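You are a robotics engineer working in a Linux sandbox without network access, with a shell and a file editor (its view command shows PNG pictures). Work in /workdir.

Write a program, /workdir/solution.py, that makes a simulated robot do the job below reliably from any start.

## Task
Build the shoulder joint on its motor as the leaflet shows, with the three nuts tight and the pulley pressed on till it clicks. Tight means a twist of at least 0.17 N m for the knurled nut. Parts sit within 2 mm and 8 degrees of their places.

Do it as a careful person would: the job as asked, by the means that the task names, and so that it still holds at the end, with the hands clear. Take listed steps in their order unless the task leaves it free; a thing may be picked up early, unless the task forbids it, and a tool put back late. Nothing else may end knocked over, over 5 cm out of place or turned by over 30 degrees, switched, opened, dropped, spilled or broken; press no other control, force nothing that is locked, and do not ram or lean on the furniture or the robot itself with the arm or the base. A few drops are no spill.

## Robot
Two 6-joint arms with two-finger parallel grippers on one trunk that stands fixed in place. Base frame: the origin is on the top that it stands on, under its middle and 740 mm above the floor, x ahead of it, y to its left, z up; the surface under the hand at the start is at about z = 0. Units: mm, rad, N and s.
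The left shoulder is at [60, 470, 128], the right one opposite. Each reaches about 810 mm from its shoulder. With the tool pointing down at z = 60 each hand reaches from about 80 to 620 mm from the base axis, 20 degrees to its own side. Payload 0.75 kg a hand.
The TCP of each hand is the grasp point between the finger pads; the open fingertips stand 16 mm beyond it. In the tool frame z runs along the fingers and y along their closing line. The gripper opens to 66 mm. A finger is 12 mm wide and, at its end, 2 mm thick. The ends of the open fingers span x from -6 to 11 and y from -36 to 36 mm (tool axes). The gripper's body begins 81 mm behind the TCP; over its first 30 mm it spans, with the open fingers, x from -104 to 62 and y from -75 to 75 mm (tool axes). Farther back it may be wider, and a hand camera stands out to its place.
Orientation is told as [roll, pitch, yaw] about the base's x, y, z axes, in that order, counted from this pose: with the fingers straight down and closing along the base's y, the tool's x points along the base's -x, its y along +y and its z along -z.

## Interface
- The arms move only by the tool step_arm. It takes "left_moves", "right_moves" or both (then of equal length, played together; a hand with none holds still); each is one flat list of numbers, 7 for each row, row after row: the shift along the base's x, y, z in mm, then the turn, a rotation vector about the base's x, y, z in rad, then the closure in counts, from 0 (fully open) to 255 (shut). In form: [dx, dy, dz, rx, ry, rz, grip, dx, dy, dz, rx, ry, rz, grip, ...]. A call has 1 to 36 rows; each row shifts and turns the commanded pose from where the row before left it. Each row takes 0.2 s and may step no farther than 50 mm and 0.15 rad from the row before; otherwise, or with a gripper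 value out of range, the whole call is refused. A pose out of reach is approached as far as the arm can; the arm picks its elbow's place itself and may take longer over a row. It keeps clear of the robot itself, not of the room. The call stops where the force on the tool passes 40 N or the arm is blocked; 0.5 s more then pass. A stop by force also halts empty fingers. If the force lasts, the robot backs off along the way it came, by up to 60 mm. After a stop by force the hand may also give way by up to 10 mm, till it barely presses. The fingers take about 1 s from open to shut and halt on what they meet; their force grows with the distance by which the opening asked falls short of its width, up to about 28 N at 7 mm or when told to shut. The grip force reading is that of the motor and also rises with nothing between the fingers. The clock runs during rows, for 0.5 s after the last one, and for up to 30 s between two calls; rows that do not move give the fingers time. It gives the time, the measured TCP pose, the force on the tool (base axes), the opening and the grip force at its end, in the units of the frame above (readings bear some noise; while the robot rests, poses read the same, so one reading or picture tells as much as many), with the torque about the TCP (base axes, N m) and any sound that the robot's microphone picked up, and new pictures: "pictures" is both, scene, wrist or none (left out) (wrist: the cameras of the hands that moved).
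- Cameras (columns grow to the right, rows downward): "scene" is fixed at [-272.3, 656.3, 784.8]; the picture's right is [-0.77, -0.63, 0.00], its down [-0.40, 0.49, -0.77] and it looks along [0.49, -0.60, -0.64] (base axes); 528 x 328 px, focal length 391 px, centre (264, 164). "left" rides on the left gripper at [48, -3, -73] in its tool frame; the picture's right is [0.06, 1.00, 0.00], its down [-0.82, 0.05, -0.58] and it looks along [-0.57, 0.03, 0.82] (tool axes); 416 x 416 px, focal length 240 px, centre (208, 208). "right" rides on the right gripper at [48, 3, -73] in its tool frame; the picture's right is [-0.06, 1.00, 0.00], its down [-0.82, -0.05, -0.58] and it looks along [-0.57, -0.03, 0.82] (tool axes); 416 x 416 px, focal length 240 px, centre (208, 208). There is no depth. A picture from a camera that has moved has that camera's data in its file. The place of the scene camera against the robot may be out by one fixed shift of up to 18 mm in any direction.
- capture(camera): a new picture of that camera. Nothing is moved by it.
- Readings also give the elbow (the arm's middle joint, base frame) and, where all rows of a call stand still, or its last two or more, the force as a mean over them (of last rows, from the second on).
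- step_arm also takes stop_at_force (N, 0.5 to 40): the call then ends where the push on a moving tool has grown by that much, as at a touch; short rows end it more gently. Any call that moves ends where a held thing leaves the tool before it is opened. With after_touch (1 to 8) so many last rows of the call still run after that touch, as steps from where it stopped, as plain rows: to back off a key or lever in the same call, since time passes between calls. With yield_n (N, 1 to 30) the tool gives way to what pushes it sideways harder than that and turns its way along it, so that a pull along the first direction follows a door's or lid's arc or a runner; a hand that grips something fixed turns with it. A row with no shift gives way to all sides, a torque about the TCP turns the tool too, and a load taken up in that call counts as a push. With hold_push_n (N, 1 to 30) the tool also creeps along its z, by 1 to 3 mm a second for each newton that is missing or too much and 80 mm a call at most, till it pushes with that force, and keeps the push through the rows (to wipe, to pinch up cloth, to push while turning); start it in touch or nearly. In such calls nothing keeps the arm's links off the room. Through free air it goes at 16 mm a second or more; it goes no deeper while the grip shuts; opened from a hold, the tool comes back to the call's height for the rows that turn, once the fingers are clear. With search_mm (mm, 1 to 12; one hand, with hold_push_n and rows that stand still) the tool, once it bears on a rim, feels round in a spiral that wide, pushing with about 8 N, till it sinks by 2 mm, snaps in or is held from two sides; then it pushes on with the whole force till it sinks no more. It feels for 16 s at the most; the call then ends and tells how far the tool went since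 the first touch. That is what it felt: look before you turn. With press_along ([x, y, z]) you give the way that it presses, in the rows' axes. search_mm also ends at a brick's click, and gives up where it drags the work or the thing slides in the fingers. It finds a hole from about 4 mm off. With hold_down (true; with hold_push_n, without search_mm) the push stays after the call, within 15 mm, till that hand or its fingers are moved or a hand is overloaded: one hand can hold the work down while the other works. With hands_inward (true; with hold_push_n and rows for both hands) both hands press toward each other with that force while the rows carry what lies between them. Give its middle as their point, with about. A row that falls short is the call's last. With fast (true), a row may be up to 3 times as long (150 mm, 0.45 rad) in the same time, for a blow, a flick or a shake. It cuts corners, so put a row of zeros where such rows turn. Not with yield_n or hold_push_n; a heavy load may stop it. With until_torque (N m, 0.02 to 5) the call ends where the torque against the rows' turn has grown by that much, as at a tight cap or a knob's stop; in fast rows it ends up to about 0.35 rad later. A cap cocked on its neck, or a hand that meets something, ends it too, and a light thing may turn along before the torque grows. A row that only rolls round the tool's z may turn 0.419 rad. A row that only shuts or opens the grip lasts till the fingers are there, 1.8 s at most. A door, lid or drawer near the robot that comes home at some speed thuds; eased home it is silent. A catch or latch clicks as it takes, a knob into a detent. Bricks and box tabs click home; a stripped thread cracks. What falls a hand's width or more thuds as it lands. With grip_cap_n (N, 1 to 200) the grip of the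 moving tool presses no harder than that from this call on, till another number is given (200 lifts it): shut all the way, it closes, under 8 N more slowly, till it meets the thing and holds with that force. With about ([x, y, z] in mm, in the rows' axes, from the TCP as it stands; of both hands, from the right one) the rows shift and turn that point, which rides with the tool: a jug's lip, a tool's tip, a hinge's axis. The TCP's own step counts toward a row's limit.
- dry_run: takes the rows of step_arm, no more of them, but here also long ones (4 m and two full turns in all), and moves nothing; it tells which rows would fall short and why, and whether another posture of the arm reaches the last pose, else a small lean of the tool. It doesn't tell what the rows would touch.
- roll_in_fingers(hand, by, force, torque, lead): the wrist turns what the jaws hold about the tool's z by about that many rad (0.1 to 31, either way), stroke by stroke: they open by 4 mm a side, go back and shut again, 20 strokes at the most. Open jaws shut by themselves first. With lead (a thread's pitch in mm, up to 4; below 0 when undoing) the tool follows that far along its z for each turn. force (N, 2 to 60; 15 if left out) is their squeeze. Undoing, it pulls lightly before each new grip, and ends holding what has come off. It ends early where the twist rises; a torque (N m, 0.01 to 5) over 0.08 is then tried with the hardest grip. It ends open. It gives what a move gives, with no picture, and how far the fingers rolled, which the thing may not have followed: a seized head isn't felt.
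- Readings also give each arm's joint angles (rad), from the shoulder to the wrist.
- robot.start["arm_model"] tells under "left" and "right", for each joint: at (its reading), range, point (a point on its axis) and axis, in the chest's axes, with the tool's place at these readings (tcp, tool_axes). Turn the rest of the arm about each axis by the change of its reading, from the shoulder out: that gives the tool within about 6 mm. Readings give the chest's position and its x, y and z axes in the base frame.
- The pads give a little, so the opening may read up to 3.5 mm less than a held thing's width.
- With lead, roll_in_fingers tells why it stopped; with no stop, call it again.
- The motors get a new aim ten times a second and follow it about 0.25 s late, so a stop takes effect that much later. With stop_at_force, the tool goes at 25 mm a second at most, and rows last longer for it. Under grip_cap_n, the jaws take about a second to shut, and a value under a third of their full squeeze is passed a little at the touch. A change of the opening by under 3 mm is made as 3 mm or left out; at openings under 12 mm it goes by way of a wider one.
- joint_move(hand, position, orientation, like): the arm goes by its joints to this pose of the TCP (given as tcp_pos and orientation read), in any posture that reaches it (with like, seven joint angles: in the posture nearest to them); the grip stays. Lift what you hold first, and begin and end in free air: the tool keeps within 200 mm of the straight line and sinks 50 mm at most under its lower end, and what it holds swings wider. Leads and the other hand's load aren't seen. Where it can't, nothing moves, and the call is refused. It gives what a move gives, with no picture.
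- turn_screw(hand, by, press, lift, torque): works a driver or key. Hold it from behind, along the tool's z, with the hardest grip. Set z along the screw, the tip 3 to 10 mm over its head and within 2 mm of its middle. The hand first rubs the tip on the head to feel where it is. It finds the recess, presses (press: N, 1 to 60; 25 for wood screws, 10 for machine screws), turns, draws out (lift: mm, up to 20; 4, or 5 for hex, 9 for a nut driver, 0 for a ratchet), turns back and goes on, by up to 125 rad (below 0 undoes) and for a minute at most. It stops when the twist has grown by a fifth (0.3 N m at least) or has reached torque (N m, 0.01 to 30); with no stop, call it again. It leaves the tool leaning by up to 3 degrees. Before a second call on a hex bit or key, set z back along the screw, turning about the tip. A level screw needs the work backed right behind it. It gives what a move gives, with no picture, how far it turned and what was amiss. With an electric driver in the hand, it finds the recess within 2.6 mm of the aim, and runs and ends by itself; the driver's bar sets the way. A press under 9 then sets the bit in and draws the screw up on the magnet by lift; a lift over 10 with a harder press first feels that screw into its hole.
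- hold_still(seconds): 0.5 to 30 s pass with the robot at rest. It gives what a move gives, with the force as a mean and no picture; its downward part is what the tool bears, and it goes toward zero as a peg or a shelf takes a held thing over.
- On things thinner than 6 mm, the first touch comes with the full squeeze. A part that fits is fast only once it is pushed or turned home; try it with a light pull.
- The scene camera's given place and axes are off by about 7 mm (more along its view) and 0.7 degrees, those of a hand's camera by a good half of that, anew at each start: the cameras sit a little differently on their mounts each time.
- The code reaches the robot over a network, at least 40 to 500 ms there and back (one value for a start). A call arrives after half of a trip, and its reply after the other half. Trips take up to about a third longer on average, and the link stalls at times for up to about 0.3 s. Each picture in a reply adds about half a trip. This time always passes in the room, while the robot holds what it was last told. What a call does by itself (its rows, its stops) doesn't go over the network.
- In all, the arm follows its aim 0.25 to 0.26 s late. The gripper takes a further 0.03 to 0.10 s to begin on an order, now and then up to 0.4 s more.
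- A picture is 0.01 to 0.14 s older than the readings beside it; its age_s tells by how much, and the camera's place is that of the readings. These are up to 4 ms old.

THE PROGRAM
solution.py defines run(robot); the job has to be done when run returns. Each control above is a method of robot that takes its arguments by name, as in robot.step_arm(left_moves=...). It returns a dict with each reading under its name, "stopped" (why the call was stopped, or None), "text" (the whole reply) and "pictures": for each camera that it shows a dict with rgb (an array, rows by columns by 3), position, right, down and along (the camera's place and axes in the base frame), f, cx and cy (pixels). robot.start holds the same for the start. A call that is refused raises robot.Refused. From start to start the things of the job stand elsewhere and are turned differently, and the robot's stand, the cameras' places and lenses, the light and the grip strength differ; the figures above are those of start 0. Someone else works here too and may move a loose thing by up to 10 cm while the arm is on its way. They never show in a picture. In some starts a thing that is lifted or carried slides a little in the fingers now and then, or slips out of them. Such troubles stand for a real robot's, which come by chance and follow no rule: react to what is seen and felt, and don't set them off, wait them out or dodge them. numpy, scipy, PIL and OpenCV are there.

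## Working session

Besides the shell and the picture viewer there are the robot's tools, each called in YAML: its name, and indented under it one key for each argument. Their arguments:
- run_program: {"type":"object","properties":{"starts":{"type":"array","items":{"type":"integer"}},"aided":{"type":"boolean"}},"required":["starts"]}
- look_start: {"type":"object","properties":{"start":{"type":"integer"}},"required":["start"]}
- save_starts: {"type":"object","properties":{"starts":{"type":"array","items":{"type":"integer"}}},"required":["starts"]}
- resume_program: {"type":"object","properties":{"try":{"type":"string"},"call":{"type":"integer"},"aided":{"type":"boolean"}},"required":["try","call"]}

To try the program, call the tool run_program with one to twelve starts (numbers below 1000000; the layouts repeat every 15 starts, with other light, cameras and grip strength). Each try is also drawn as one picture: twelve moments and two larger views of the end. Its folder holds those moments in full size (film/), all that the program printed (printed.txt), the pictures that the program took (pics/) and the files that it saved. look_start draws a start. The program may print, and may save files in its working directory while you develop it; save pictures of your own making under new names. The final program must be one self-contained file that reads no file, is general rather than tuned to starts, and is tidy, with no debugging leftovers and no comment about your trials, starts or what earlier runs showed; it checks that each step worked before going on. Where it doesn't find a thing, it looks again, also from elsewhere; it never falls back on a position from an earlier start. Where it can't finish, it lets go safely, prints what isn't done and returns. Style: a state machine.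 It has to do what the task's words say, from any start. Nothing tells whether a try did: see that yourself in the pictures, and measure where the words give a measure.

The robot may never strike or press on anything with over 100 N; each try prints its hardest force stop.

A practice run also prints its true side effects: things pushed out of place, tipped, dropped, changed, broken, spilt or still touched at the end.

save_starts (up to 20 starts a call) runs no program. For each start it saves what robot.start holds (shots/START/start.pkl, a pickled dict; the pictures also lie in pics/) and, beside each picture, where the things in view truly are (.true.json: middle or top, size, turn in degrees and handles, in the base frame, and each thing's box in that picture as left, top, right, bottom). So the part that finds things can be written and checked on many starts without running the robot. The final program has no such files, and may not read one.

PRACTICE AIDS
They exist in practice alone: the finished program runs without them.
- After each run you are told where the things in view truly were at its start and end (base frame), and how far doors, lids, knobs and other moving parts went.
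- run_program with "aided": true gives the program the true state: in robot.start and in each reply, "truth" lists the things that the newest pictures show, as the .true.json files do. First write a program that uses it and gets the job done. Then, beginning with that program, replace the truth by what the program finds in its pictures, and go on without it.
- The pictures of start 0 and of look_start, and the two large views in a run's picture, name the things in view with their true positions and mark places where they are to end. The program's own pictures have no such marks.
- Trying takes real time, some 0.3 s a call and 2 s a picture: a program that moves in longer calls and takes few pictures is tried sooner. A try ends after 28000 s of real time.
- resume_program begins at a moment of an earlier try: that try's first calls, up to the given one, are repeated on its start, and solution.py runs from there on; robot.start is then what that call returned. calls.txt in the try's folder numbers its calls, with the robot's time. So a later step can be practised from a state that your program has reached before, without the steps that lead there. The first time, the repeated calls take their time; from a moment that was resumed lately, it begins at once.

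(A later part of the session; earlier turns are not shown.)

```bash
cd /workdir/dev; cat src/30_models.py src/40_arm.py
```

```text
# ---------------------------------------------------------------- the things

PLATE = 43.6
PINS = [polar(35, k * PI / 3) for k in range(6)]
STUDS = [polar(58, k * 2 * PI / 3) for k in range(3)]


def motor_shape():
    """Origin in the middle of the plate's top; the triangle and the shaft's flat face -y."""
    shape = Shape().ring(67.52, -.29)
    mark = [(0, -46.3, .37), (-5.85, -61.9, .37), (5.85, -61.9, .37)]
    for k in range(3):
        shape.line(mark[k], mark[k - 1], 16)
    for x, y, _ in PINS:
        shape.post(2.9, 0, 20.8, x, y).ring(2.9, 0, x, y).ring(1.75, 21.92, x, y)
    for x, y, _ in STUDS:
        shape.post(2.9, 0, 40.4, x, y).ring(2.9, 0, x, y).ring(2., 41.35, x, y)
    return shape.solid(4.5, 0, 26)


def finger_corners(gap, side, height):
    """The cross-section of a finger, so high above its tip, in the tool frame."""
    inner, outer = side * (gap / 2 + .1 * height), side * (gap / 2 + 1.55 + .457 * height)
    far, near, z = -1.08 - .36 * height, 8.88 + .192 * height, 16 - height
    return np.array([[far, inner, z], [near, inner, z], [near, outer, z], [far, outer, z]])


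def finger_shape(gap):
    shape = Shape()
    for side in (-1, 1):
        tip = finger_corners(gap, side, 0)
        shape.line(tip[0], tip[1], 20)
        shape.line(tip[0], finger_corners(gap, side, 42)[0], 50)
        shape.line(tip[2], finger_corners(gap, side, 27)[2], 40)
    return shape


def rim_points(corners, n):
    return np.vstack([np.linspace(a, b, n, endpoint=False) for a, b in zip(corners, np.roll(corners, -1, 0))])


def tool_points(gap):
    """Points on the outside of the fingers, the hand camera and the gripper's body."""
    fingers = [rim_points(finger_corners(gap, side, h), 5) for side in (-1, 1) for h in (*range(0, 44, 3), 55, 70)]
    camera = [(x, y, -64) for x in (38, 50, 62) for y in (-14, 0, 14)]
    body = [rim_points([(far, -30, z), (far, 30, z), (-35, 82, z), (35, 82, z), (62, 30, z), (62, -30, z), (35, -82, z), (-35, -82, z)], 4)
            for far, z in ((-70, -81), (-110, -108), (-125, -140))]
    return np.vstack(fingers + [camera] + body)


def pole_shape():
    """The post of the head camera, which stands between the arms and leans back."""
    shape = Shape().solid(50, 0, 60).solid(42, 60, 105)
    for z in range(105, 400, 25):
        shape.solid(24, z, z + 25, -.31 * (z - 68))
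    return shape


def tube_shape(r, height, bore):
    return Shape().post(r, 0, height).ring(r, 0).ring(r, height).ring(bore, height)


def cam_shape(throw):
    """Origin on the bore's axis; the bore's flat and the white mark face -y."""
    flat = np.arccos(2.9 / 4.2)
    shape = Shape().post(9.47, 0, 8.5, throw).ring(9.47, 0, throw).ring(9.47, 8.5, throw)
    shape.ring(4.2, 8.5, start=flat - PI / 2, end=1.5 * PI - flat)
    for side in (-1, 1):
        shape.line((side * 3, -2.9, 8.5), (side * 1.4, -2.9, 8.5), 2)
        shape.line((side * 1.1, -3.6, 8.7), (side * 1.1, -8.7, 8.7), 10)
    return shape


def disc_shape(holes):
    """A valley faces +x; the first of the five holes lies at the given angle."""
    t = np.arange(220) * 2 * PI / 220
    along = 1j * (35 * np.exp(1j * t) - 15 * np.exp(6j * t))
    rim = 35 * np.exp(1j * t) - 2.5 * np.exp(6j * t) + 6.76j * along / abs(along)
    shape = Shape().curve(np.c_[rim.real, rim.imag, 9 + 0 * t], np.c_[along.real, along.imag, 0 * t])
    for k in range(5):
        shape.ring(5.2, 9, *polar(18.05, holes + k * 2 * PI / 5)[:2])
        shape.solid(9, 0, 9, *polar(20.5, (2 * k + 1) * PI / 5)[:2])
    return shape.ring(9.6, 9).solid(25, 0, 9)


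def hub_pins():
    """One of the five pins under the hub's flange lies on +x."""
    shape = Shape().solid(22.9, 20, 24)
    for k in range(5):
        shape.post(2.55, .5, 20, *polar(18, k * 2 * PI / 5)[:2])
    return shape


def hub_shape():
    shape = Shape().post(22.9, 20, 24).ring(22.9, 20).ring(22.9, 24)
    shape.post(10.9, 24, 44).ring(10.9, 24).ring(10, 45).solid(10, 44, 45)
    return shape.post(5.87, 45, 53).ring(5.87, 45).ring(4.87, 54).solid(4.87, 53, 54)


def cover_shape():
    """One of the three arms lies on +x."""
    shape = Shape().post(17.9, 5, 17).ring(17.9, 17).ring(17.9, 5).ring(11.3, 17).solid(29.8, 0, 5)
    arm = Shape().ring(3.4, 5, 58).solid(8.9, 0, 5, 58)
    for z in (0, 5):
        arm.ring(8.9, z, 58, 0, -1.3, 1.3).ring(29.8, z, start=.55, end=2 * PI / 3 - .55)
        arm.line((26, 14.07, z), (58, 8.9, z), 25).line((26, -14.07, z), (58, -8.9, z), 25)
    for x in range(32, 56, 5):
        arm.solid(8.8 + (58 - x) * .16, 0, 5, x)
    for k in range(3):
        shape.add(arm, upright((0, 0, 0), k * 2 * PI / 3))
    return shape


class Kind:
    """A kind of part. Its origin is the lowest point of its axis."""

    def __init__(self, name, hand, shape, hues, level, rings, paint, width, bite, rest=0., period=0., throw=0., grips=None):
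        self.name, self.hand, self.shape = name, hand, shape
        self.hues = hues                    # range of its hue in degrees, or None if it is grey
        self.level, self.rings = level, rings   # height and radii of the circles by which it is spotted
        self.paint = paint                  # radii between which its colour shows at that height
        self.width, self.bite = width, bite     # where it is gripped: its width, and the fingertips' height
        self.rest = rest                    # its height where it lies ready
        self.period = period                # the turn after which it is the same again; 0 if it is round
        self.middle = np.array([throw, 0, 0])
        self.grips = grips                  # (heading, x, y) of its good grips, if not all are good
        self.height = max(solid[4] for solid in shape.solids)


ORANGE, BLUE = (11, 34), (190, 250)
LOBE_GRIPS = [(k * 2 * PI / 5 + side * PI / 2, *polar(-2.2, k * 2 * PI / 5)[:2]) for k in range(5) for side in (-1, 1)]
ORANGE_CAM = Kind('orange cam', 'left', cam_shape(2.5), ORANGE, 8.5, [9.5], (6, 8.5), 19, 2.5, period=2 * PI, throw=2.5)
BLUE_CAM = Kind('blue cam', 'left', cam_shape(-2.5), BLUE, 8.5, [9.5], (6, 8.5), 19, 2.5, period=2 * PI, throw=-2.5)
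ROLLER = Kind('roller', 'left', tube_shape(6.4, 21, 3.25), (30, 65), 21, [6.4, 3.25], (4, 5.7), 13, 8, rest=8)
SLEEVE = Kind('sleeve', 'left', tube_shape(6.95, 29, 3.3), None, 29, [6.95, 3.3], (4, 6), 14, 15, rest=8)
WASHER = Kind('washer', 'left', tube_shape(13.6, 2.5, 4.4), None, 2.5, [13.6, 4.4], (6, 12), 27, -2.5, rest=16)
NUT = Kind('nut', 'left', tube_shape(12.5, 13, 3), None, 13, [12.5, 3], (5, 11), 25, 3.5)
ORANGE_DISC = Kind('orange disc', 'right', disc_shape(0), ORANGE, 9, [9.6], (11, 13), 57, 3.5, period=2 * PI / 5, grips=LOBE_GRIPS)
BLUE_DISC = Kind('blue disc', 'right', disc_shape(PI / 5), BLUE, 9, [9.6], (11, 13), 57, 3.5, period=2 * PI / 5, grips=LOBE_GRIPS)
HUB = Kind('hub', 'right', hub_shape(), None, 24, [22.9], (13, 21), 22, 28, period=2 * PI / 5)
COVER = Kind('cover', 'right', cover_shape(), (-15, 12), 17, [17.9, 11.3], (12.5, 16), 36, 8, period=2 * PI / 3)
PULLEY = Kind('pulley', 'right', Shape().post(20.05, 0, 13).ring(20.05, 0).ring(20.05, 13), (90, 170), 13, [20], (0, 17), 40, 3)
KINDS = [ORANGE_CAM, BLUE_CAM, ROLLER, SLEEVE, WASHER, NUT, ORANGE_DISC, BLUE_DISC, HUB, COVER, PULLEY]


class Step:
    """A part, its seat on the motor, and the points its origin has to pass where it meets something."""

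    def __init__(self, kind, seat, *gates, turn=0., above=0., rock=None, lean=0., twist=0.):
        self.kind, self.seat = kind, upright(seat, turn)
        self.gates = [np.array([seat[0], seat[1], 0.]) + gate for gate in gates]
        self.above = above      # it is let go so far above its seat, where the fingers have no room to follow
        self.rock = rock        # the direction in which it is rocked in, if one is better than the others
        self.lean = lean        # it starts tilted by so much, low in that direction
        self.twist = twist      # how far it is twisted to and fro where it sticks


STEPS = [Step(ORANGE_CAM, (0, 0, 0), (0, -.6, 26), (0, 0, 21), twist=.04)]
STEPS += [Step(ROLLER, pin, (0, 0, 22)) for pin in PINS]
STEPS += [Step(ORANGE_DISC, (2.5, 0, 0), (-1.3, .75, 23.5), (0, 0, 19.5), (0, 0, 9), above=4.5, rock=-PI / 6, lean=.1),
          Step(WASHER, (0, 0, 9), (0, 0, 26), (0, 0, 21), above=5),
          Step(BLUE_CAM, (0, 0, 12), (0, -.6, 26), (0, 0, 21), twist=.04),
          Step(BLUE_DISC, (-2.5, 0, 12), (1.3, -.75, 23.5), (0, 0, 19.5), turn=PI, above=2, rock=5 * PI / 6, lean=.1),
          Step(HUB, (0, 0, 1), (-2, 0, 21), (0, 0, 9), rock=0., twist=.03)]
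STEPS += [Step(SLEEVE, stud, (0, 0, 41.4)) for stud in STUDS]
STEPS += [Step(COVER, (0, 0, 29), (0, 0, 46), (0, 0, 41.4), twist=.015)]
STEPS += [Step(NUT, stud + (0, 0, 34), (0, 0, 41.4)) for stud in STUDS]
STEPS += [Step(PULLEY, (0, 0, 46), (0, 0, 55))]


# ---------------------------------------------------------------- an arm

JOINTS = [0, 1, 3, 4, 5, 6]
FINE = [1, 3, 4, 5]
TRIM = np.array([[8, 15, 15, 6, 6, 6], [3, 6, 5, 2, 2, 3]]) / 1000
REACH = 603.
WALL = -562.    # the right elbow has to stay on this side of the wall


class Arm:
    """Moves one tool to true poses: corrects the joints' zero errors and leads their friction."""

    def __init__(self, robot, hand):
        self.robot, self.hand = robot, hand
        start = robot.start
        model, chest = start['arm_model'][hand], np.round(start['chest position'])
        self.q0 = np.array(model['at'])[JOINTS]
        self.pivots = np.array(model['point'])[JOINTS] + chest
        self.axes = np.array([a / norm(a) for a in np.array(model['axis'])[JOINTS]])
        self.tool0 = frame(model['tcp'] + chest, Rotation.from_matrix(np.transpose(model['tool_axes'])).as_matrix())
        self.shoulder = self.pivots[1]
        self.wrist = app(inv(self.tool0), self.pivots[4])
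        self.zero = np.zeros(6)
        self.trim = np.zeros((2, 6))
        self.counts = 0
        self.take(start)
        shot = start['pictures'][hand]
        axes = Rotation.from_matrix(np.transpose([shot['right'], shot['down'], shot['along']])).as_matrix()
        self.mount = self.given_mount = inv(self.reading) @ frame(shot['position'], axes)
        self.aim = self.reading
        self.motor, self.stock = None, []

    def chain(self, q):
        """The tool's pose at these joint angles, and its Jacobian."""
        T, pivots, axes = np.eye(4), [], []
        for pivot, axis, angle in zip(self.pivots, self.axes, q - self.q0):
            pivots.append(app(T, pivot))
            axes.append(T[:3, :3] @ axis)
            R = rot(axis * angle)
            T = T @ frame(pivot - R @ pivot, R)
        T, self.elbow = T @ self.tool0, pivots[2]
        return T, np.vstack([np.cross(axes, T[:3, 3] - pivots).T, np.transpose(axes)])

    def solve(self, T, q):
        for _ in range(40):
            now, jacobian = self.chain(q)
            step = np.linalg.solve(jacobian, np.r_[T[:3, 3] - now[:3, 3], rotvec(T[:3, :3] @ now[:3, :3].T)])
            q = q + step * min(1, .25 / (abs(step).max() + 1e-12))
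            if abs(step).max() < 1e-4:
                return q
        raise Trouble('a pose is out of reach')

    def take(self, reply):
        def value(name):
            return np.array(reply[f'{self.hand}_{name}'], float)
        self.reply = reply
        self.reading = frame(value('tcp_pos'), Rotation.from_euler('xyz', value('orientation')).as_matrix() @ DOWN)
        self.q = value('joint angles')[JOINTS]
        if self.q[2] > .3:
            self.q = self.solve(self.reading, self.q)
        self.gap = float(value('finger_gap'))

    @property
    def pose(self):
        return self.chain(self.q + self.zero)[0]

    def spare(self, T):
        """How much farther than to pose T the arm could stretch."""
        return REACH - norm(app(T, self.wrist) - self.shoulder)

    def heading(self, at):
        return bearing(np.asarray(at)[:2] - self.shoulder[:2])

    def joints(self, T, q=None):
        """The joint readings at which the tool truly has pose T."""
        if q is None:
            heading = self.heading(T[:3, 3])
            q = np.array([heading * self.axes[0, 2], 0, 1.6, 0, 1.5, wrap(heading - yaw_of(T))])
        return self.solve(T, q + self.zero) - self.zero

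    def passable(self, T, q):
        """Joint readings for pose T, leaning the tool where it is too far or the elbow would meet the wall."""
        axis = polar(.01 if self.spare(T) > 100 else -.01, self.heading(T[:3, 3]) + PI / 2)
        for k in range(60):
            leaning = frame(T[:3, 3], rot(k * axis) @ T[:3, :3])
            if self.spare(leaning) > 0:
                q = self.joints(leaning, q)
                if self.elbow[1] > WALL:
                    return q
        raise Trouble('a pose is out of reach')

    def lead(self, q, way):
        """The aim that takes each joint to q going the given way (1 or -1), or that leaves it there (0)."""
        reach = norm((app(self.chain(q)[0], self.wrist) - self.shoulder)[:2])
        sag = np.array([0, 6.7 - .057 * reach, -10, 0, 0, 0]) / 1000 + self.trim[0]
        friction = np.array([4.5, .7 + .026 * reach, 8.5, 2.7, 3, 4]) / 1000 + self.trim[1]
        return self.chain(q + sag + way * friction)[0]

    def learn(self, goal, way):
        """Corrects the sag and friction by how far the joints fell short in free air."""
        short = .15 * abs(way) * np.clip(goal - self.q, -.006, .006)
        self.trim = np.clip(self.trim + [short, .4 * short * way], -TRIM, TRIM)

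    def between(self, A, B, ease):
        """Poses from A to B, swinging round the shoulder and slowing down towards the end."""
        def split(T):
            v, heading = T[:3, 3] - self.shoulder, self.heading(T[:3, 3])
            lean = rotvec(rot([0, 0, -yaw_of(T)]) @ T[:3, :3] @ DOWN)
            return np.r_[heading, norm(v[:2]), v[2], wrap(yaw_of(T) - heading), lean]
        a, b = split(A), split(B)
        d = b - a
        length = max(norm([d[0] * max(a[1], b[1]), d[1], d[2]]), 280 * norm(np.r_[d[0] + d[3], d[4:]]), 280 * abs(d[3]), 1e-6)
        marks, step = [0.], 1.5 if ease else 20.
        while marks[-1] + 1.3 * step < length:
            marks.append(marks[-1] + step)
            step = min(2.2 * step, 30., max(8., .7 * (length - marks[-1])))
        for mark in marks[::-1]:
            c = b - d * mark / length
            yield frame(self.shoulder + polar(c[1], c[0], c[2]), rot([0, 0, c[0] + c[3]]) @ rot(c[4:]) @ DOWN)

    def send(self, aims, look=False, **options):
        """Commands these poses in turn; shifts are whole tenths of a millimetre, as the robot takes them."""
        rows = []
        for aim in aims:
            turn = rotvec(aim[:3, :3] @ self.aim[:3, :3].T)
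            n = int(max(norm(aim[:3, 3] - self.aim[:3, 3]) / 49, norm(turn) / .145)) + 1
            for left in range(n, 0, -1):
                shift = np.round((aim[:3, 3] - self.aim[:3, 3]) / left, 1)
                rows.append([*shift, *(turn / n), self.counts])
                self.aim = frame(self.aim[:3, 3] + shift, aim[:3, :3])
        while rows:
            batch, rows = rows[:36], rows[36:]
            if look and not rows:
                options['pictures'] = 'wrist'
            self.take(self.robot.step_arm(**{self.hand + '_moves': np.ravel(batch).tolist()}, **options))
            if self.reply['stopped'] or 'out of reach' in self.reply['text']:
                self.aim = self.reading
                raise Trouble(f"the {self.hand} arm stopped short ({self.reply['stopped'] or 'out of reach'})")

    def jump(self, T):
        """Goes by the joints to a pose in free air; after that the commanded pose is known again."""
        angles = Rotation.from_matrix(T[:3, :3] @ DOWN).as_euler('xyz').round(3)
        self.aim = frame(T[:3, 3].round(1), Rotation.from_euler('xyz', angles).as_matrix() @ DOWN)
        like = np.insert(self.joints(T), 2, 0.).tolist()
        self.take(self.robot.joint_move(hand=self.hand, position=self.aim[:3, 3].tolist(), orientation=angles.tolist(), like=like))

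    def plan(self, poses):
        """The aims for a way through these poses, the joints at its end and the way each last moved."""
        q, last, aims, way = self.q, self.pose, [], np.zeros(6)
        for k, pose in enumerate(poses):
            for T in self.between(last, pose, k == len(poses) - 1):
                new = self.passable(T, q)
                moving = abs(new - q) > 4e-4
                way, q = np.where(moving, np.sign(new - q), way), np.where(moving, new, q)
                aims.append(self.lead(q, way))
            last = pose
        return aims, q, way

    def reaches(self, *poses):
        try:
            aims = self.plan(poses)[0]
        except Trouble:
            return False
        rows, last = [], self.aim
        for aim in aims[::-(len(aims) // 12 + 1)][::-1]:
            rows += [*(aim[:3, 3] - last[:3, 3]), *rotvec(aim[:3, :3] @ last[:3, :3].T), self.counts]
            last = aim
        return 'short' not in self.robot.dry_run(**{self.hand + '_moves': [float(v) for v in rows]})['text']

    def move(self, *poses, look=False, free=True, **options):
        """Goes through the poses; in free air it learns the friction from where it ends."""
        aims, q, way = self.plan(poses)
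        self.send(aims + aims[-1:], look, **options)
        if free:
            self.learn(q, way)

    def nudge(self, offsets, **options):
        """Moves single joints by these offsets from where they are, while friction holds the others."""
        aims, last, way = [], np.zeros(6), np.zeros(6)
        for offset in offsets:
            way = np.where(offset == last, way, np.sign(offset - last))
            aims.append(self.lead(self.q + offset, way))
            last = offset
        self.send(aims + aims[-1:], **options)

    def miss(self, pose, point=(0, 0, 16)):
        return app(pose, point) - app(self.pose, point)

    def fine_steps(self, point):
        """Joint steps that shift a point of the tool by 1 mm along x, y and z and turn it about z.

        They use only the shoulder's lift and the wrist, which have the least friction."""
        now, jacobian = self.chain(self.q + self.zero)
        shift = jacobian[:3] + np.cross(jacobian[3:].T, now[:3, :3] @ point).T
        steps = np.zeros((6, 4))
        steps[FINE] = np.linalg.inv(np.vstack([shift, jacobian[5]])[:, FINE])
        return steps

    def settle(self, pose, point, within, turn=1.):
        """Brings a point of the tool to its place, and the tool's turn with it."""
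        for _ in range(8):
            miss = np.r_[self.miss(pose, point), rotvec(pose[:3, :3] @ self.pose[:3, :3].T)[2]]
            if norm(miss[:2]) < within and abs(miss[2]) < .8 and abs(miss[3]) < turn:
                break
            step = self.fine_steps(point) @ (miss * [1, 1, abs(miss[2]) > .6, abs(miss[3]) > .6 * turn])
            step *= abs(step) > [1, 4e-4, 1, 2e-3 * within, 2e-3 * within, .5 * turn]
            goal = self.q + step
            self.nudge([step])
            self.learn(goal, np.sign(step))

    def grip(self, gap, **options):
        self.counts = float(np.clip((66.5 - gap) / .26, 0, 255))
        self.send([self.aim], **options)

    def picture(self, masked=True):
        if self.hand not in self.reply.get('pictures', {}):
            self.send([self.aim], look=True)
        tool = self.pose
        picture = Picture(self.reply['pictures'][self.hand], tool @ self.mount)
        for side in (-1, 1) * masked:
            picture.hide(app(tool, np.vstack([finger_corners(self.gap, side, h) for h in (0, 74)])))
        return picture

    def viewpoint(self, at, distance, roll=0., pitch=0., row=-35.):
        """The tool pose whose camera has this point so far away, so many pixels below its middle."""
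        T = hanging((0, 0, 0), self.heading(at) + roll, pitch)
        ray = np.array([0, row / 240, 1])
        return frame(at - app(T @ self.mount, ray / norm(ray) * distance)) @ T
```

```bash
cd /workdir/dev; cat src/50_calib.py src/60_find.py src/70_plan.py
```

```text
# ---------------------------------------------------------------- calibration on the fingers and the motor

def find_mount(arm):
    """Finds where the camera sits from the outline of the fingers at several openings."""
    poses, weights = [], []
    for gap in (16, 40, 66):
        arm.grip(gap)
        arm.send([arm.aim], look=True)
        picture, shape = arm.picture(masked=False), finger_shape(arm.gap)
        fits = []
        for depth in (-5, 0, 5):
            T = picture.slide(shape, frame(picture.pose[:3, 2] * depth) @ arm.pose, 30)
            fits.append(picture.fit(shape, T, (6, 6, 6, .004, .004, .004), arm.pose, (6, 4, 3, 2, 1.5, 1, 1)))
        fit = max(fits, key=lambda f: f.score)
        if fit.score > .4:
            poses.append(inv(fit.pose) @ picture.pose)
            weights.append(fit.firmness)
    return list(zip(poses, weights))


def find_motor(picture, near, rough):
    """Looks for the motor's rim round a point, then fits its pins, studs and triangle."""
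    plan = Plan(picture, PLATE, near, 260 if rough else 190, 2.)
    score = np.max([plan.roundness(r) for r in (62, 64.7, 67.5, 70.3, 73)], 0)
    shape, best = motor_shape(), Fit(None)
    spread = (20, 20, 20, .08, .08, 1)
    for _, at in plan.peaks(score, .2, 30)[:2]:
        fits = [picture.fit(shape, upright(at, yaw), spread, reaches=(5, 4, 3, 2, 1.5, 1)) for yaw in np.arange(15) * 2 * PI / 45]
        T = max(fits, key=lambda f: f.score).pose
        fits = [picture.fit(shape, T @ upright((0, 0, 0), k * PI / 3), spread) for k in range(6)]
        best = max(fits + [best], key=lambda f: f.score)
    return best


def root(firmness, floor):
    """Square root of an information matrix, trusted no further than floor."""
    spread = np.linalg.inv(firmness + 1e-9 * np.eye(6)) + np.diag(np.square(floor))
    return np.linalg.inv(np.linalg.cholesky(spread))


def adjust(arm, mounts, views):
    """Solves for the joints' zero errors, the camera's mount and the motor's pose."""
    mounts = [(T, root(firmness, [.15] * 3 + [.004] * 3)) for T, firmness in mounts]
    views = [(q, seen, root(firmness, [.2] * 3 + [.001] * 3)) for q, seen, firmness in views]
    first = arm.chain(views[0][0])[0] @ arm.mount @ views[0][1]
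    spread = np.r_[.015, .015, .015, .05, .05, .05, 5, 5, 5, .008, .008, .008]

    def residual(x):
        mount, motor = arm.given_mount @ bump(x[6:12]), upright((x[12], x[13], PLATE), x[14])
        parts = [x[:12] / spread] + [w @ diff(T @ inv(mount)) for T, w in mounts]
        parts += [w @ diff(inv(arm.chain(q + x[:6])[0] @ mount @ seen) @ motor) for q, seen, w in views]
        return np.concatenate(parts)
    x = least_squares(residual, np.r_[np.zeros(12), first[:2, 3], yaw_of(first)])
    arm.zero, arm.mount = x[:6], arm.given_mount @ bump(x[6:12])
    return upright((x[12], x[13], PLATE), x[14])


def calibrate(arm):
    """Measures the arm's errors, and where the motor is, from several views of the motor."""
    mounts = find_mount(arm)
    if not mounts:
        raise Trouble(f'the {arm.hand} camera does not show the fingers')
    arm.mount = mounts[-1][0]
    for x, y in ((190, 0), (190, 90), (190, -90), (270, 0)):
        near = np.array([x, y, PLATE])
        arm.move(arm.viewpoint(near, 260, row=-70), look=True)
        picture = arm.picture()
        fit = find_motor(picture, near, True)
        if fit.score > .5:
            break
    else:
        raise Trouble('the motor was not found')
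    views = [(arm.q, inv(picture.pose) @ fit.pose, fit.firmness)]
    arm.motor, shape = adjust(arm, mounts, views), motor_shape()
    for distance, roll, pitch in ((190, 0, 0), (180, 1.2, 0), (170, 0, -.3), (180, -1.2, 0), (175, 0, .15)):
        view = arm.viewpoint(arm.motor[:3, 3], distance, roll, pitch, -55)
        if arm.spare(view) > 5:
            arm.move(view, look=True)
            picture = arm.picture()
            fit = picture.fit(shape, picture.slide(shape, arm.motor, 25), (8, 8, 8, .03, .03, .05), arm.motor)
            if fit.score > .45:
                views.append((arm.q, inv(picture.pose) @ fit.pose, fit.firmness))
                arm.motor = adjust(arm, mounts, views)
    if len(views) < 3:
        raise Trouble(f'the {arm.hand} camera got too few clear views of the motor')


# ---------------------------------------------------------------- finding loose parts

def coloured(kind, rgb, white):
    """Which of these colours a part of this kind can have."""
    hue, saturation, value = np.moveaxis(cv2.cvtColor((rgb / white).astype(np.float32), cv2.COLOR_RGB2HSV), -1, 0)
    if kind.hues is None:
        return (saturation < .25) & ((value < .7) if kind is SLEEVE else (value > .5))
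    low, high = kind.hues
    return ((hue - low) % 360 < high - low) & (saturation > .3)


def fit_standing(picture, kind, at):
    """Fits a part that stands with its middle near this point, however it is turned."""
    spread = (4, 4, .7, .003, .003, .5)
    turns = np.arange(0, kind.period, 4 / abs(kind.shape.points[:, :2]).max()) if kind.period and kind is not HUB else [0]
    fits = []
    for turn in turns:
        T = upright((at[0], at[1], kind.rest), turn) @ frame(-kind.middle)
        fits.append(picture.fit(kind.shape, T, spread, reaches=(3, 2, 1.5)))
    T = max(fits, key=lambda fit: fit.score).pose
    return picture.fit(kind.shape, T, spread, upright((*T[:2, 3], kind.rest), yaw_of(T)), (1.5, 1, .8))


def spot(picture, kind, near, half):
    """The parts of one kind that stand within half of a point, as far as this picture shows them."""
    plan = Plan(picture, kind.rest + kind.level, near, half + 30, .8)
    score = np.mean([plan.roundness(r) for r in kind.rings], 0) * coloured(kind, plan.colour(*kind.paint), picture.white)
    fits = [fit_standing(picture, kind, at) for _, at in plan.peaks(score, .65, 12)[:8]]
    return [fit for fit in fits if fit.score > .6]


class Sighting:
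    turn_known = False

    def __init__(self, kind, fit):
        self.kind, self.pose, self.score = kind, fit.pose, fit.score
        self.at = app(fit.pose, kind.middle)


def take_stock(arm, picture, kinds, near, half):
    """Notes the loose parts of these kinds that a picture shows, and forgets those that are gone."""
    seen = sorted((Sighting(kind, fit) for kind in kinds for fit in spot(picture, kind, near, half)), key=lambda s: -s.score)
    fresh = []
    for item in seen:
        if gap_xy(item.pose, arm.motor) > 72 and all(norm((item.at - other.at)[:2]) > 12 for other in fresh):
            fresh.append(item)
    arm.stock = fresh + [old for old in arm.stock if all(norm((old.at - new.at)[:2]) > 12 for new in fresh)]
    return fresh


def pin_turn(picture, hub):
    """Turns the hub's pose to where the picture shows its pins; None if it does not show them clearly."""
    pins = hub_pins()
    fits = [picture.fit(pins, upright(hub[:3, 3], turn), (.05, .05, .05, .001, .001, .05), reaches=(1.5, 1, .8))
            for turn in np.arange(24) * HUB.period / 24]
    best = max(fits, key=lambda fit: fit.score)
    rival = max(fit.score for fit in fits if abs(wrap(yaw_of(fit.pose) - yaw_of(best.pose), HUB.period)) > .17)
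    return yaw_of(best.pose), best.score - rival


# ---------------------------------------------------------------- choosing grips and ways

PAD_MIDDLE = 3.9


def in_hand(kind, heading, x, y, lean):
    """The part's pose in the tool frame, for a grip round (x, y) with the tool so turned and leaning."""
    tool = hanging((x, y, kind.bite + 6 * abs(lean)), heading, lean) @ frame((-(1. if kind is NUT else PAD_MIDDLE), 0, -16))
    return inv(tool)


def twins(kind, pose, step=PI / 18):
    """All the poses in which a part is the same as in this one."""
    return [pose @ upright((0, 0, 0), turn) for turn in np.arange(0, 2 * PI - .01, kind.period or step)]


def awkwardness(arm, T, gap, obstacles):
    """How much speaks against a pose of the tool; 100 or more rules it out."""
    roll = abs(wrap(yaw_of(T) - arm.heading(T[:3, 3])))
    if roll > 2.6 or arm.spare(raised(T, 15)) < 0:
        return np.inf
    points = app(T, tool_points(gap))
    room = obstacles.distance(points)
    pole = pole_shape().distance(points)
    leaflet = (points[:, 0] - .55 * points[:, 2]).max() - 300
    wrist = app(T, arm.wrist)
    cost = 4 * roll ** 2 + 4 * max(0, 5 - room) ** 2 + .1 * max(0, 30 - pole) ** 2 + .01 * max(0, leaflet) ** 2
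    cost += .02 * max(0, 25 - arm.spare(raised(T, 45))) ** 2
    if norm((wrist - arm.shoulder)[:2]) < 200:
        arm.joints(raised(T, 8))
        cost += 100 * (arm.elbow[1] < WALL) + 4 * roll ** 2
    return cost


def route(arm, goal, height):
    """Poses that lead to the goal at no less than this height, well clear of the pole."""
    start = arm.pose
    if gap_xy(start, goal) < 25 and abs(wrap(yaw_of(start) - yaw_of(goal))) < .3:
        return [goal]
    poses = [raised(T, max(0, height - T[2, 3])) for T in (start, goal)]
    pole, points = pole_shape(), tool_points(66)[::2]
    ends = min(pole.distance(app(T, points)) for T in poses)
    if min(pole.distance(app(T, points)) for T in arm.between(*poses, False)) < min(25, ends - 3):
        at = np.array([200, .3 * arm.shoulder[1], max(T[2, 3] for T in poses)])
        poses.insert(1, hanging(at, arm.heading(at)))
    return poses + [goal]
```

```bash
cd /workdir/dev; cat src/80_job.py; cat devhooks.py res.py x3.py build.sh v.py
```

```text
# ---------------------------------------------------------------- the job, as a state machine

SURVEY = ((270, 90), (60, 170), (290, 280), (110, 290))
HOVER = 45.
CRUISE = 135.


class Job:
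    """Each state is a method that does one thing, checks it and returns the next state."""

    def __init__(self, robot):
        self.robot = robot
        self.arms = {hand: Arm(robot, hand) for hand in ('left', 'right')}
        self.arm = None
        self.todo, self.done = list(STEPS), []
        self.part = self.grip = self.held = self.seat = None
        self.tries = 0

    @property
    def step(self):
        return self.todo[0]

    @property
    def kind(self):
        return self.step.kind

    def assembly(self):
        shape = motor_shape()
        for step in self.done:
            shape.add(step.kind.shape, step.seat)
        return shape

    def obstacles(self):
        shape = Shape().solid(68, 0, PLATE, *self.arm.motor[:2, 3]).add(self.assembly(), self.arm.motor, edges=False)
        for item in self.arm.stock:
            if item is not self.part:
                shape.add(item.kind.shape, item.pose, edges=False)
        return shape

    def travel(self, goal, look=True):
        hang = 0 if self.held is None else max(0, self.kind.bite)
        self.arm.move(*route(self.arm, goal, CRUISE + hang), look=look)

    def rest_pose(self, arm):
        side = np.sign(arm.shoulder[1])
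        return hanging((250, side * 300, 220), -side * .73)

    def use(self, hand):
        if self.arm is not self.arms[hand]:
            if self.arm is not None:
                self.travel(self.rest_pose(self.arm), look=False)
            self.arm = self.arms[hand]

    def look_at_motor(self, picture):
        shape, motor = self.assembly(), self.arm.motor
        fit = picture.fit(shape, motor, (2, 2, .7, .004, .004, .02))
        if fit.score < .55:
            fit = picture.fit(shape, picture.slide(shape, motor, 30), (10, 10, .7, .004, .004, .1))
        debug('motor', score=fit.score, cnt=fit.count, d=diff(inv(motor) @ fit.pose))
        if fit.score < .45:
            raise Trouble('the motor is not where it was')
        return fit.pose

    def look_at_held(self, picture):
        kind, tool = self.kind, self.arm.pose
        spread = (1, 1, .8, .03, .03, .03 if kind.period and kind is not HUB else .001)
        fit = picture.fit(kind.shape, tool @ self.held, spread)
        debug('held', score=fit.score, cnt=fit.count, d=diff(inv(self.held) @ inv(tool) @ fit.pose), gap=self.arm.gap)
        if fit.score < .5:
            raise Trouble(f'the {kind.name} is not in the fingers')
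        self.held = inv(tool) @ fit.pose
        picture.in_front = [(kind.shape, fit.pose)]

    # ---- states

    def start(self):
        for arm in self.arms.values():
            arm.jump(self.rest_pose(arm))
        return self.next_part

    def next_part(self):
        if not self.todo:
            return self.finish
        self.use(self.kind.hand)
        if self.arm.motor is None:
            calibrate(self.arm)
            return self.survey
        return self.choose

    def survey(self):
        arm = self.arm
        arm.stock = []
        for x, y in SURVEY:
            at = np.array([x, y * np.sign(arm.shoulder[1]), 0.])
            self.travel(arm.viewpoint(at, 310, 0, .12, -110))
            take_stock(arm, arm.picture(), KINDS, at, 210)
        debug('stock', items=[(s.kind.name, *map(int, s.at[:2])) for s in arm.stock])
        return self.choose

    def choose(self):
        """Picks one of the parts seen, and the grip that suits both its place and its seat."""
        arm, kind = self.arm, self.kind
        parts = [item for item in arm.stock if item.kind is kind]
        if not parts:
            raise Trouble(f'no {kind.name} was found')
        self.part = max(parts, key=lambda item: item.at[0] - abs(item.at[1]))
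        if kind is HUB and not self.part.turn_known:
            return self.find_pins
        obstacles, seat = self.obstacles(), raised(arm.motor @ self.step.seat, self.step.above)
        grips = kind.grips or [(turn, *kind.middle[:2]) for turn in np.arange(0, kind.period or .1, PI / 18)]
        options = []
        for lean in (0, .07, .14, .21) if kind is not NUT and kind.grips is None else (0,):
            for grip in grips[:2] if kind.grips else grips:
                held = in_hand(kind, *grip, lean)
                takes = [(awkwardness(arm, T @ inv(held), kind.width + 9, obstacles), k) for k, T in enumerate(twins(kind, self.part.pose))]
                puts = [(awkwardness(arm, T @ inv(held), kind.width + 4, obstacles), k) for k, T in enumerate(twins(kind, seat))]
                options += [(cost + min(puts)[0] + 200 * lean, k, min(puts)[1], held) for cost, k in takes]
        options.sort(key=lambda option: option[0])
        for cost, take, put, held in options[:40]:
            tool = twins(kind, self.part.pose)[take] @ inv(held)
            if cost < 200 and arm.reaches(*route(arm, raised(tool, HOVER), CRUISE), tool):
                self.grip, self.seat = held, twins(kind, self.step.seat)[put]
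                self.part.pose = twins(kind, self.part.pose)[take]
                debug('choose', kind=kind.name, cost=cost, at=self.part.at, roll=wrap(yaw_of(tool) - arm.heading(tool[:3, 3])), lean=tilt_of(held))
                return self.approach
        raise Trouble(f'the {kind.name} cannot be reached')

    def find_pins(self):
        """Looks under the hub's flange from the side to see how its pins stand."""
        arm, part = self.arm, self.part
        views = [hanging(part.at + polar(-62, turn, 62), turn) for turn in np.arange(24) * PI / 12]
        obstacles = self.obstacles()
        views.sort(key=lambda T: awkwardness(arm, T, 66, obstacles))
        view = next(T for T in views if arm.reaches(*route(arm, T, CRUISE)))
        self.travel(view)
        picture = arm.picture()
        pose = fit_standing(picture, HUB, part.at).pose
        turn, margin = pin_turn(picture, pose)
        debug('pins', turn=np.degrees(turn), margin=margin)
        part.pose, part.turn_known = upright(pose[:3, 3], turn), True
        return self.choose

    def refit(self, picture):
        """Where the chosen part now stands, if it is still there."""
        kind, pose = self.kind, self.part.pose
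        spread = (4, 4, .8, .003, .003, .05 if kind.period and kind is not HUB else .001)
        fit = picture.fit(kind.shape, picture.slide(kind.shape, pose, 12), spread, upright((*pose[:2, 3], kind.rest), yaw_of(pose)))
        debug('refit', score=fit.score, cnt=fit.count, d=diff(inv(pose) @ fit.pose), z=fit.pose[2, 3])
        if fit.score > .55:
            self.part.pose = upright(fit.pose[:3, 3], yaw_of(fit.pose))
        return fit.score > .55

    def approach(self):
        arm = self.arm
        arm.counts = 0
        self.travel(raised(self.part.pose @ inv(self.grip), HOVER))
        picture = arm.picture()
        if self.refit(picture):
            return self.take
        arm.stock.remove(self.part)
        take_stock(arm, picture, [self.kind], self.part.at, 130)
        return self.choose if any(item.kind is self.kind for item in arm.stock) else self.survey

    def take(self):
        arm, kind = self.arm, self.kind
        arm.grip(kind.width + 9)
        arm.move(self.part.pose @ inv(self.grip), look=True)
        if not self.refit(arm.picture()):
            arm.move(raised(arm.pose, HOVER))
            return self.approach
        arm.settle(self.part.pose @ inv(self.grip), np.array([PAD_MIDDLE, 0, 12]), .7, .02)
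        held = inv(arm.pose) @ self.part.pose
        arm.grip(0)
        debug('take', gap=arm.gap, force=arm.reply[arm.hand + '_gripper_force'], off=app(held, kind.middle) - app(self.grip, kind.middle))
        self.held = frame((0, (app(self.grip, kind.middle) - app(held, kind.middle))[1], 0)) @ held
        arm.stock.remove(self.part)
        arm.move(raised(arm.pose, 12), raised(arm.pose, HOVER), look=True, free=False)
        self.look_at_held(arm.picture())
        return self.carry

    def tool_at(self, point, lean=0.):
        """The tool pose that has the held part at a point of the motor, turned as on its seat."""
        tilt = rot(polar(lean, (self.step.rock or 0) + PI / 2))
        return self.target @ frame(point, tilt @ self.seat[:3, :3]) @ inv(self.held)

    def where(self):
        """The held part's origin in the motor's frame."""
        return (inv(self.target) @ self.arm.pose @ self.held)[:3, 3]

    def look_at_both(self):
        picture = self.arm.picture()
        self.look_at_held(picture)
        self.target = self.look_at_motor(picture)

    def shift(self, path):
        """Leads the held part through these small offsets (x, y, z, turn) from where it is."""
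        steps = self.arm.fine_steps(self.held[:3, 3]) @ frame(R=self.target[:3, :3])
        self.arm.nudge([steps @ offset for offset in path])

    def sink(self, goal, rocking=False):
        """Lowers the held part to a point, pressing lightly; where it sticks, it is rocked from side to side."""
        step, strokes = self.step, 0
        while strokes < 14:
            miss = goal - self.where()
            if miss[2] > -.7:
                return True
            turn = rotvec(self.tool_at(goal)[:3, :3] @ self.arm.pose[:3, :3].T)[2] * bool(self.kind.period)
            if rocking:
                way = strokes * .8 * PI if step.rock is None else step.rock + strokes * PI
                side = miss + polar(2.5, way)
                turn += step.twist * (0, 1, 1, 0, -1, -1)[strokes % 6]
                self.shift([(side[0] * k, side[1] * k, -min(2, 3.5 * k), turn * k) for k in (.2, .4, .6, .8, 1, 1)])
            else:
                self.shift([(miss[0], miss[1], max(miss[2] - .5, -5) * k, turn) for k in (.3, .7, 1)])
            sunk = (goal - self.where() - miss)[2]
            debug('rock' if rocking else 'sink', off=self.where() - goal, z=self.where()[2], Fz=self.arm.reply[self.arm.hand + '_ft_force'][2])
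            strokes += rocking
            rocking = sunk < 1.2 or (rocking and step.rock is not None)
        return False

    def carry(self):
        top = max(solid[4] for solid in self.assembly().solids)
        self.target = self.arm.motor
        self.travel(self.tool_at((*self.step.gates[0][:2], top + 8), self.step.lean))
        self.look_at_both()
        return self.align

    def align(self):
        arm, step = self.arm, self.step
        arm.move(self.tool_at(step.gates[0] + (0, 0, 3.5), step.lean), look=True)
        self.look_at_both()
        arm.settle(self.tool_at(step.gates[0] + (0, 0, 2.5), step.lean), self.held[:3, 3], .55, .01 if self.kind.period else 1.)
        debug('hover', off=self.where() - step.gates[0])
        return self.insert

    def insert(self):
        arm, step = self.arm, self.step
        bottom = step.seat[:3, 3] + (0, 0, step.above)
        for gate in step.gates + [bottom + (0, 0, 2)]:
            first = gate is step.gates[0]
            while self.where()[2] > gate[2] + 4 and not first:
                before = self.where()[2]
                arm.move(self.tool_at((*gate[:2], max(before - 8, gate[2] + 1)), step.lean / 2), free=False)
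                debug('down', off=self.where() - gate, z=self.where()[2], Fz=arm.reply[arm.hand + '_ft_force'][2])
                if before - self.where()[2] < 1.5:
                    break
            depth = 1.2 if first and step.lean else 1. if gate[2] == bottom[2] + 2 else 2.7
            if not self.sink(gate - (0, 0, depth), step.rock is not None and not first):
                raise Trouble(f'the {self.kind.name} does not go on')
        if not step.above:
            self.shift([(0, 0, -2, 0), (0, 0, -5, 0)])
            debug('seated', off=self.where() - bottom, Fz=arm.reply[arm.hand + '_ft_force'][2])
        return self.release

    def release(self):
        arm = self.arm
        arm.nudge([np.zeros(6)])
        arm.grip(self.kind.width + 5)
        self.held = None
        arm.move(raised(arm.pose, 15), raised(arm.pose, HOVER), free=False)
        arm.counts = 0
        return self.check

    def check(self):
        picture, step = self.arm.picture(), self.step
        self.done.append(step)
        motor = self.look_at_motor(picture)
        self.done.pop()
        picture.in_front = [(self.assembly(), motor)]
        fit = picture.fit(step.kind.shape, motor @ step.seat, (.4, .4, 3, .01, .01, .02))
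        debug('check', score=fit.score, cnt=fit.count, d=diff(inv(motor @ step.seat) @ fit.pose))
        self.done.append(self.todo.pop(0))
        self.tries = 0
        return self.next_part

    def finish(self):
        self.travel(self.rest_pose(self.arm), look=False)


# ---- development only
import pickle as _pickle, time as _time, base64 as _b64, zlib as _zlib, traceback as _tb
LOG = []; NOTES = []; LINES = []; BASE = [0]; STATES = {}
class Overtime(BaseException): pass
T0 = _time.time(); MAX_REAL = 2400; MAX_CALLS = 1300
class Proxy:
    def __init__(s, r): s._r = r; s.start = r.start; s.Refused = r.Refused
    def __getattr__(s, name):
        f = getattr(s._r, name)
        def g(**k):
            if _time.time() - T0 > MAX_REAL or len(LOG) > MAX_CALLS: raise Overtime()
            rep = f(**k)
            LOG.append(dict(n=BASE[0] + len(LOG) + 1, name=name, args=k, reply={a: b for a, b in rep.items() if a != 'pictures'}, pics=list(rep.get('pictures') or [])))
            extra = [l for l in rep['text'].split('\n') if not l.startswith(('left_', 'right_', 't:', 'chest', 'left joints allow', 'right joints allow', 'every row', 'hardest press', 'stops so far'))and l.strip()]
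            if extra: LINES.append('    %d %s says: %s' % (LOG[-1]['n'], name, ' | '.join(extra)[:400]))
            return rep
        return g
def note(tag, **k): NOTES.append(dict(tag=tag, n=BASE[0] + len(LOG), **k))
def _f(v):
    if isinstance(v, (float, np.floating)): return '%.2f' % v
    if isinstance(v, np.ndarray) and v.shape == (6,): v = v * [1, 1, 1, 57.3, 57.3, 57.3]
    if isinstance(v, np.ndarray): return '[' + ' '.join('%.2f' % x for x in v.ravel()) + ']'
    return str(v)
def debug(tag, **k):
    note(tag, **k); LINES.append('  %d %s ' % (BASE[0] + len(LOG), tag) + ' '.join('%s=%s' % (a, _f(b)) for a, b in k.items()))
def dump():
    _pickle.dump(dict(log=LOG, notes=NOTES, states=STATES), open('log.pkl', 'wb')); open('trace.txt', 'w').write('\n'.join(LINES) + '\n')
_picture = Arm.picture
def _lpicture(s, *a, **k):
    p = _picture(s, *a, **k)
    note('pic', hand=s.hand, q=s.q, gap=s.gap, pose=p.pose, zero=s.zero, mount=s.mount, f=p.f); return p
Arm.picture = _lpicture
np.set_printoptions(precision=2, suppress=True, linewidth=200)
def _plain(v):
    if isinstance(v, Kind): return ('K', KINDS.index(v))
    if isinstance(v, Step): return ('S', STEPS.index(v))
    if isinstance(v, Sighting): return ('G', {a: _plain(b) for a, b in vars(v).items()})
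    if isinstance(v, list): return ('L', [_plain(x) for x in v])
    return ('V', v)
def _rich(v):
    t, x = v
    if t == 'G': o = Sighting.__new__(Sighting); o.__dict__.update({a: _rich(b) for a, b in x.items()}); return o
    return KINDS[x] if t == 'K' else STEPS[x] if t == 'S' else [_rich(y) for y in x] if t == 'L' else x
def snapshot(job, state):
    d = dict(state=state, hand=job.arm and job.arm.hand, job={a: _plain(b) for a, b in vars(job).items() if a not in ('robot', 'arms', 'arm') and not callable(b)},
             arms={h: {a: _plain(b) for a, b in vars(m).items() if a not in ('robot', 'reply')} for h, m in job.arms.items()})
    STATES[BASE[0] + len(LOG), state] = _pickle.dumps(d)
def restore(robot, blob, n):
    d = _pickle.loads(_zlib.decompress(_b64.b64decode(blob))); BASE[0] = n
    class R0: pass
    init = Arm.__init__; Arm.__init__ = lambda s, r, h: None
    job = Job(robot); Arm.__init__ = init
    job.__dict__.update({a: _rich(b) for a, b in d['job'].items()})
    for h, m in d['arms'].items():
        a = job.arms[h]; a.__dict__.update({k: _rich(b) for k, b in m.items()}); a.robot = robot; a.reply = {'pictures': {}}
        if job.part is not None: a.stock = [job.part if s.kind is job.part.kind and np.allclose(s.pose, job.part.pose) else s for s in a.stock]
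    job.arm = job.arms.get(d['hand'])
    return job, getattr(job, d['state'])
RESUME = None; STOP = 99; SKIP = 0
def run(robot):
    global T0
    robot = Proxy(robot); T0 = t0 = _time.time()
    if RESUME: job, state = restore(robot, *RESUME)
    else: job = Job(robot); state = job.start; job.todo = job.todo[SKIP:]
    try:
        while state and len(job.done) < STOP:
            LINES.append('%d %s %s t=%s' % (BASE[0] + len(LOG), state.__name__.upper(), job.todo[0].kind.name if job.todo else '', next((l['reply']['t'] for l in LOG[::-1] if 't' in l['reply']), 0)))
            snapshot(job, state.__name__)
            if _time.time() - T0 > MAX_REAL or len(LINES) > 6000: raise Overtime()
            state = job.advance(state) if hasattr(job, 'advance') else state()
    except (Exception, Overtime) as e:
        LINES.append(_tb.format_exc()); print('EXC', repr(e))
    finally:
        print('done', len(job.done), 'real', int(_time.time() - t0)); dump()
"""res.py RUN CALL STATE [STOP] -> builds solution.py that resumes there; res.py STOP -> builds one from the start"""
import sys,glob,pickle,zlib,base64,os
a=sys.argv[1:]
if len(a)<3: t='STOP = %s\n'%(a[0] if a else 99)
else:
    st=pickle.load(open(sorted(glob.glob(f'/workdir/runs/{a[0]}*'))[0]+'/log.pkl','rb'))['states']
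    t='RESUME = (%r, %s)\nSTOP = %s\n'%(base64.b64encode(zlib.compress(st[int(a[1]),a[2]])),a[1],a[3] if len(a)>3 else 99)
open('/workdir/dev/_cfg.py','w').write(t);os.system('/workdir/dev/build.sh _cfg.py '+os.environ.get('X',''))
SKIP = 11
_ins = Job.insert
def _truth(arm, name):
    return [(t['centre'], t['foot_top_z'], t['yaw'], t['tilt']) for t in arm.reply.get('truth', []) if name in t['name'] and t['centre'][2] > 60]
def insert(self):
    arm, step, kind = self.arm, self.step, self.kind; h = arm.hand
    if kind not in (NUT, PULLEY): return _ins(self)
    def rep(tag): debug(tag, off=self.where() - step.seat[:3, 3], F=arm.reply[h + '_ft_force'], T=arm.reply[h + '_ft_torque'], gap=arm.gap, q6=arm.q[5], t=arm.reply['t'], truth=_truth(arm, kind.name))
    for k in range(3):
        m = step.seat[:3, 3] - self.where()
        self.shift([(m[0], m[1], -4 * f, 0) for f in (.3, .7, 1)]); rep('sink')
    for k in range(3):
        m = step.seat[:3, 3] - self.where() + polar(2, k * 2.1)
        self.shift([(m[0] * f, m[1] * f, -2, 0) for f in (.3, .7, 1, 1)]); rep('rock')
    m = step.seat[:3, 3] - self.where()
    self.shift([(m[0] * .5, m[1] * .5, -2, 0)]); arm.send([arm.aim], look=True); rep('ready'); self.look_at_held(arm.picture())
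    if kind is NUT:
        for by in (4, 12, 31, 31):
            arm.take(self.robot.roll_in_fingers(hand=h, by=by, lead=1., torque=.25)); rep('rolled'); text = arm.reply['text']
            arm.send([arm.aim], look=True); rep('after'); arm.picture()
            if by > 12 and 'no stop' not in text and ('twist' in text or 'torque of' in text): break
    else:
        for push in (10, 20, 30):
            arm.send([arm.aim] * 15, hold_push_n=push, look=True); rep('pushed'); arm.picture()
            if 'click' in arm.reply['text']: break
    arm.grip(kind.width + 8); self.held = None; rep if 0 else 0
    arm.send([raised(arm.aim, dz) for dz in (10, 25, 45, 60, 60)]); arm.counts = 0
    arm.jump(hanging(arm.reading[:3, 3] * [.97, .97, 1], yaw_of(arm.reading)))
    return self.check
Job.insert = insert
#!/bin/bash
cd /workdir/dev; cat src/*.py > lib.py
if [ -z "$1" ]; then cp lib.py ../solution.py; else cat lib.py devhooks.py "$@" > ../solution.py; fi
python3 -c "import ast;ast.parse(open('/workdir/solution.py').read())"
"""v.py RUN n1 n2 ... [scale=2] : shows pictures of these calls"""
from ld import *
import sys
o=dict(a.split('=') for a in sys.argv[2:] if '=' in a);R=Run(sys.argv[1]);ims=[]
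for a in sys.argv[2:]:
    if '=' in a: continue
    p=R.pic(int(a));h=float(o.get('half',0))
    ims.append(draw(p,[],int(o.get('scale',2)),app(p.tool,(4,0,float(o.get('z',20)))) if h else None,h))
sheet(ims,int(o.get('cols',2)))
```

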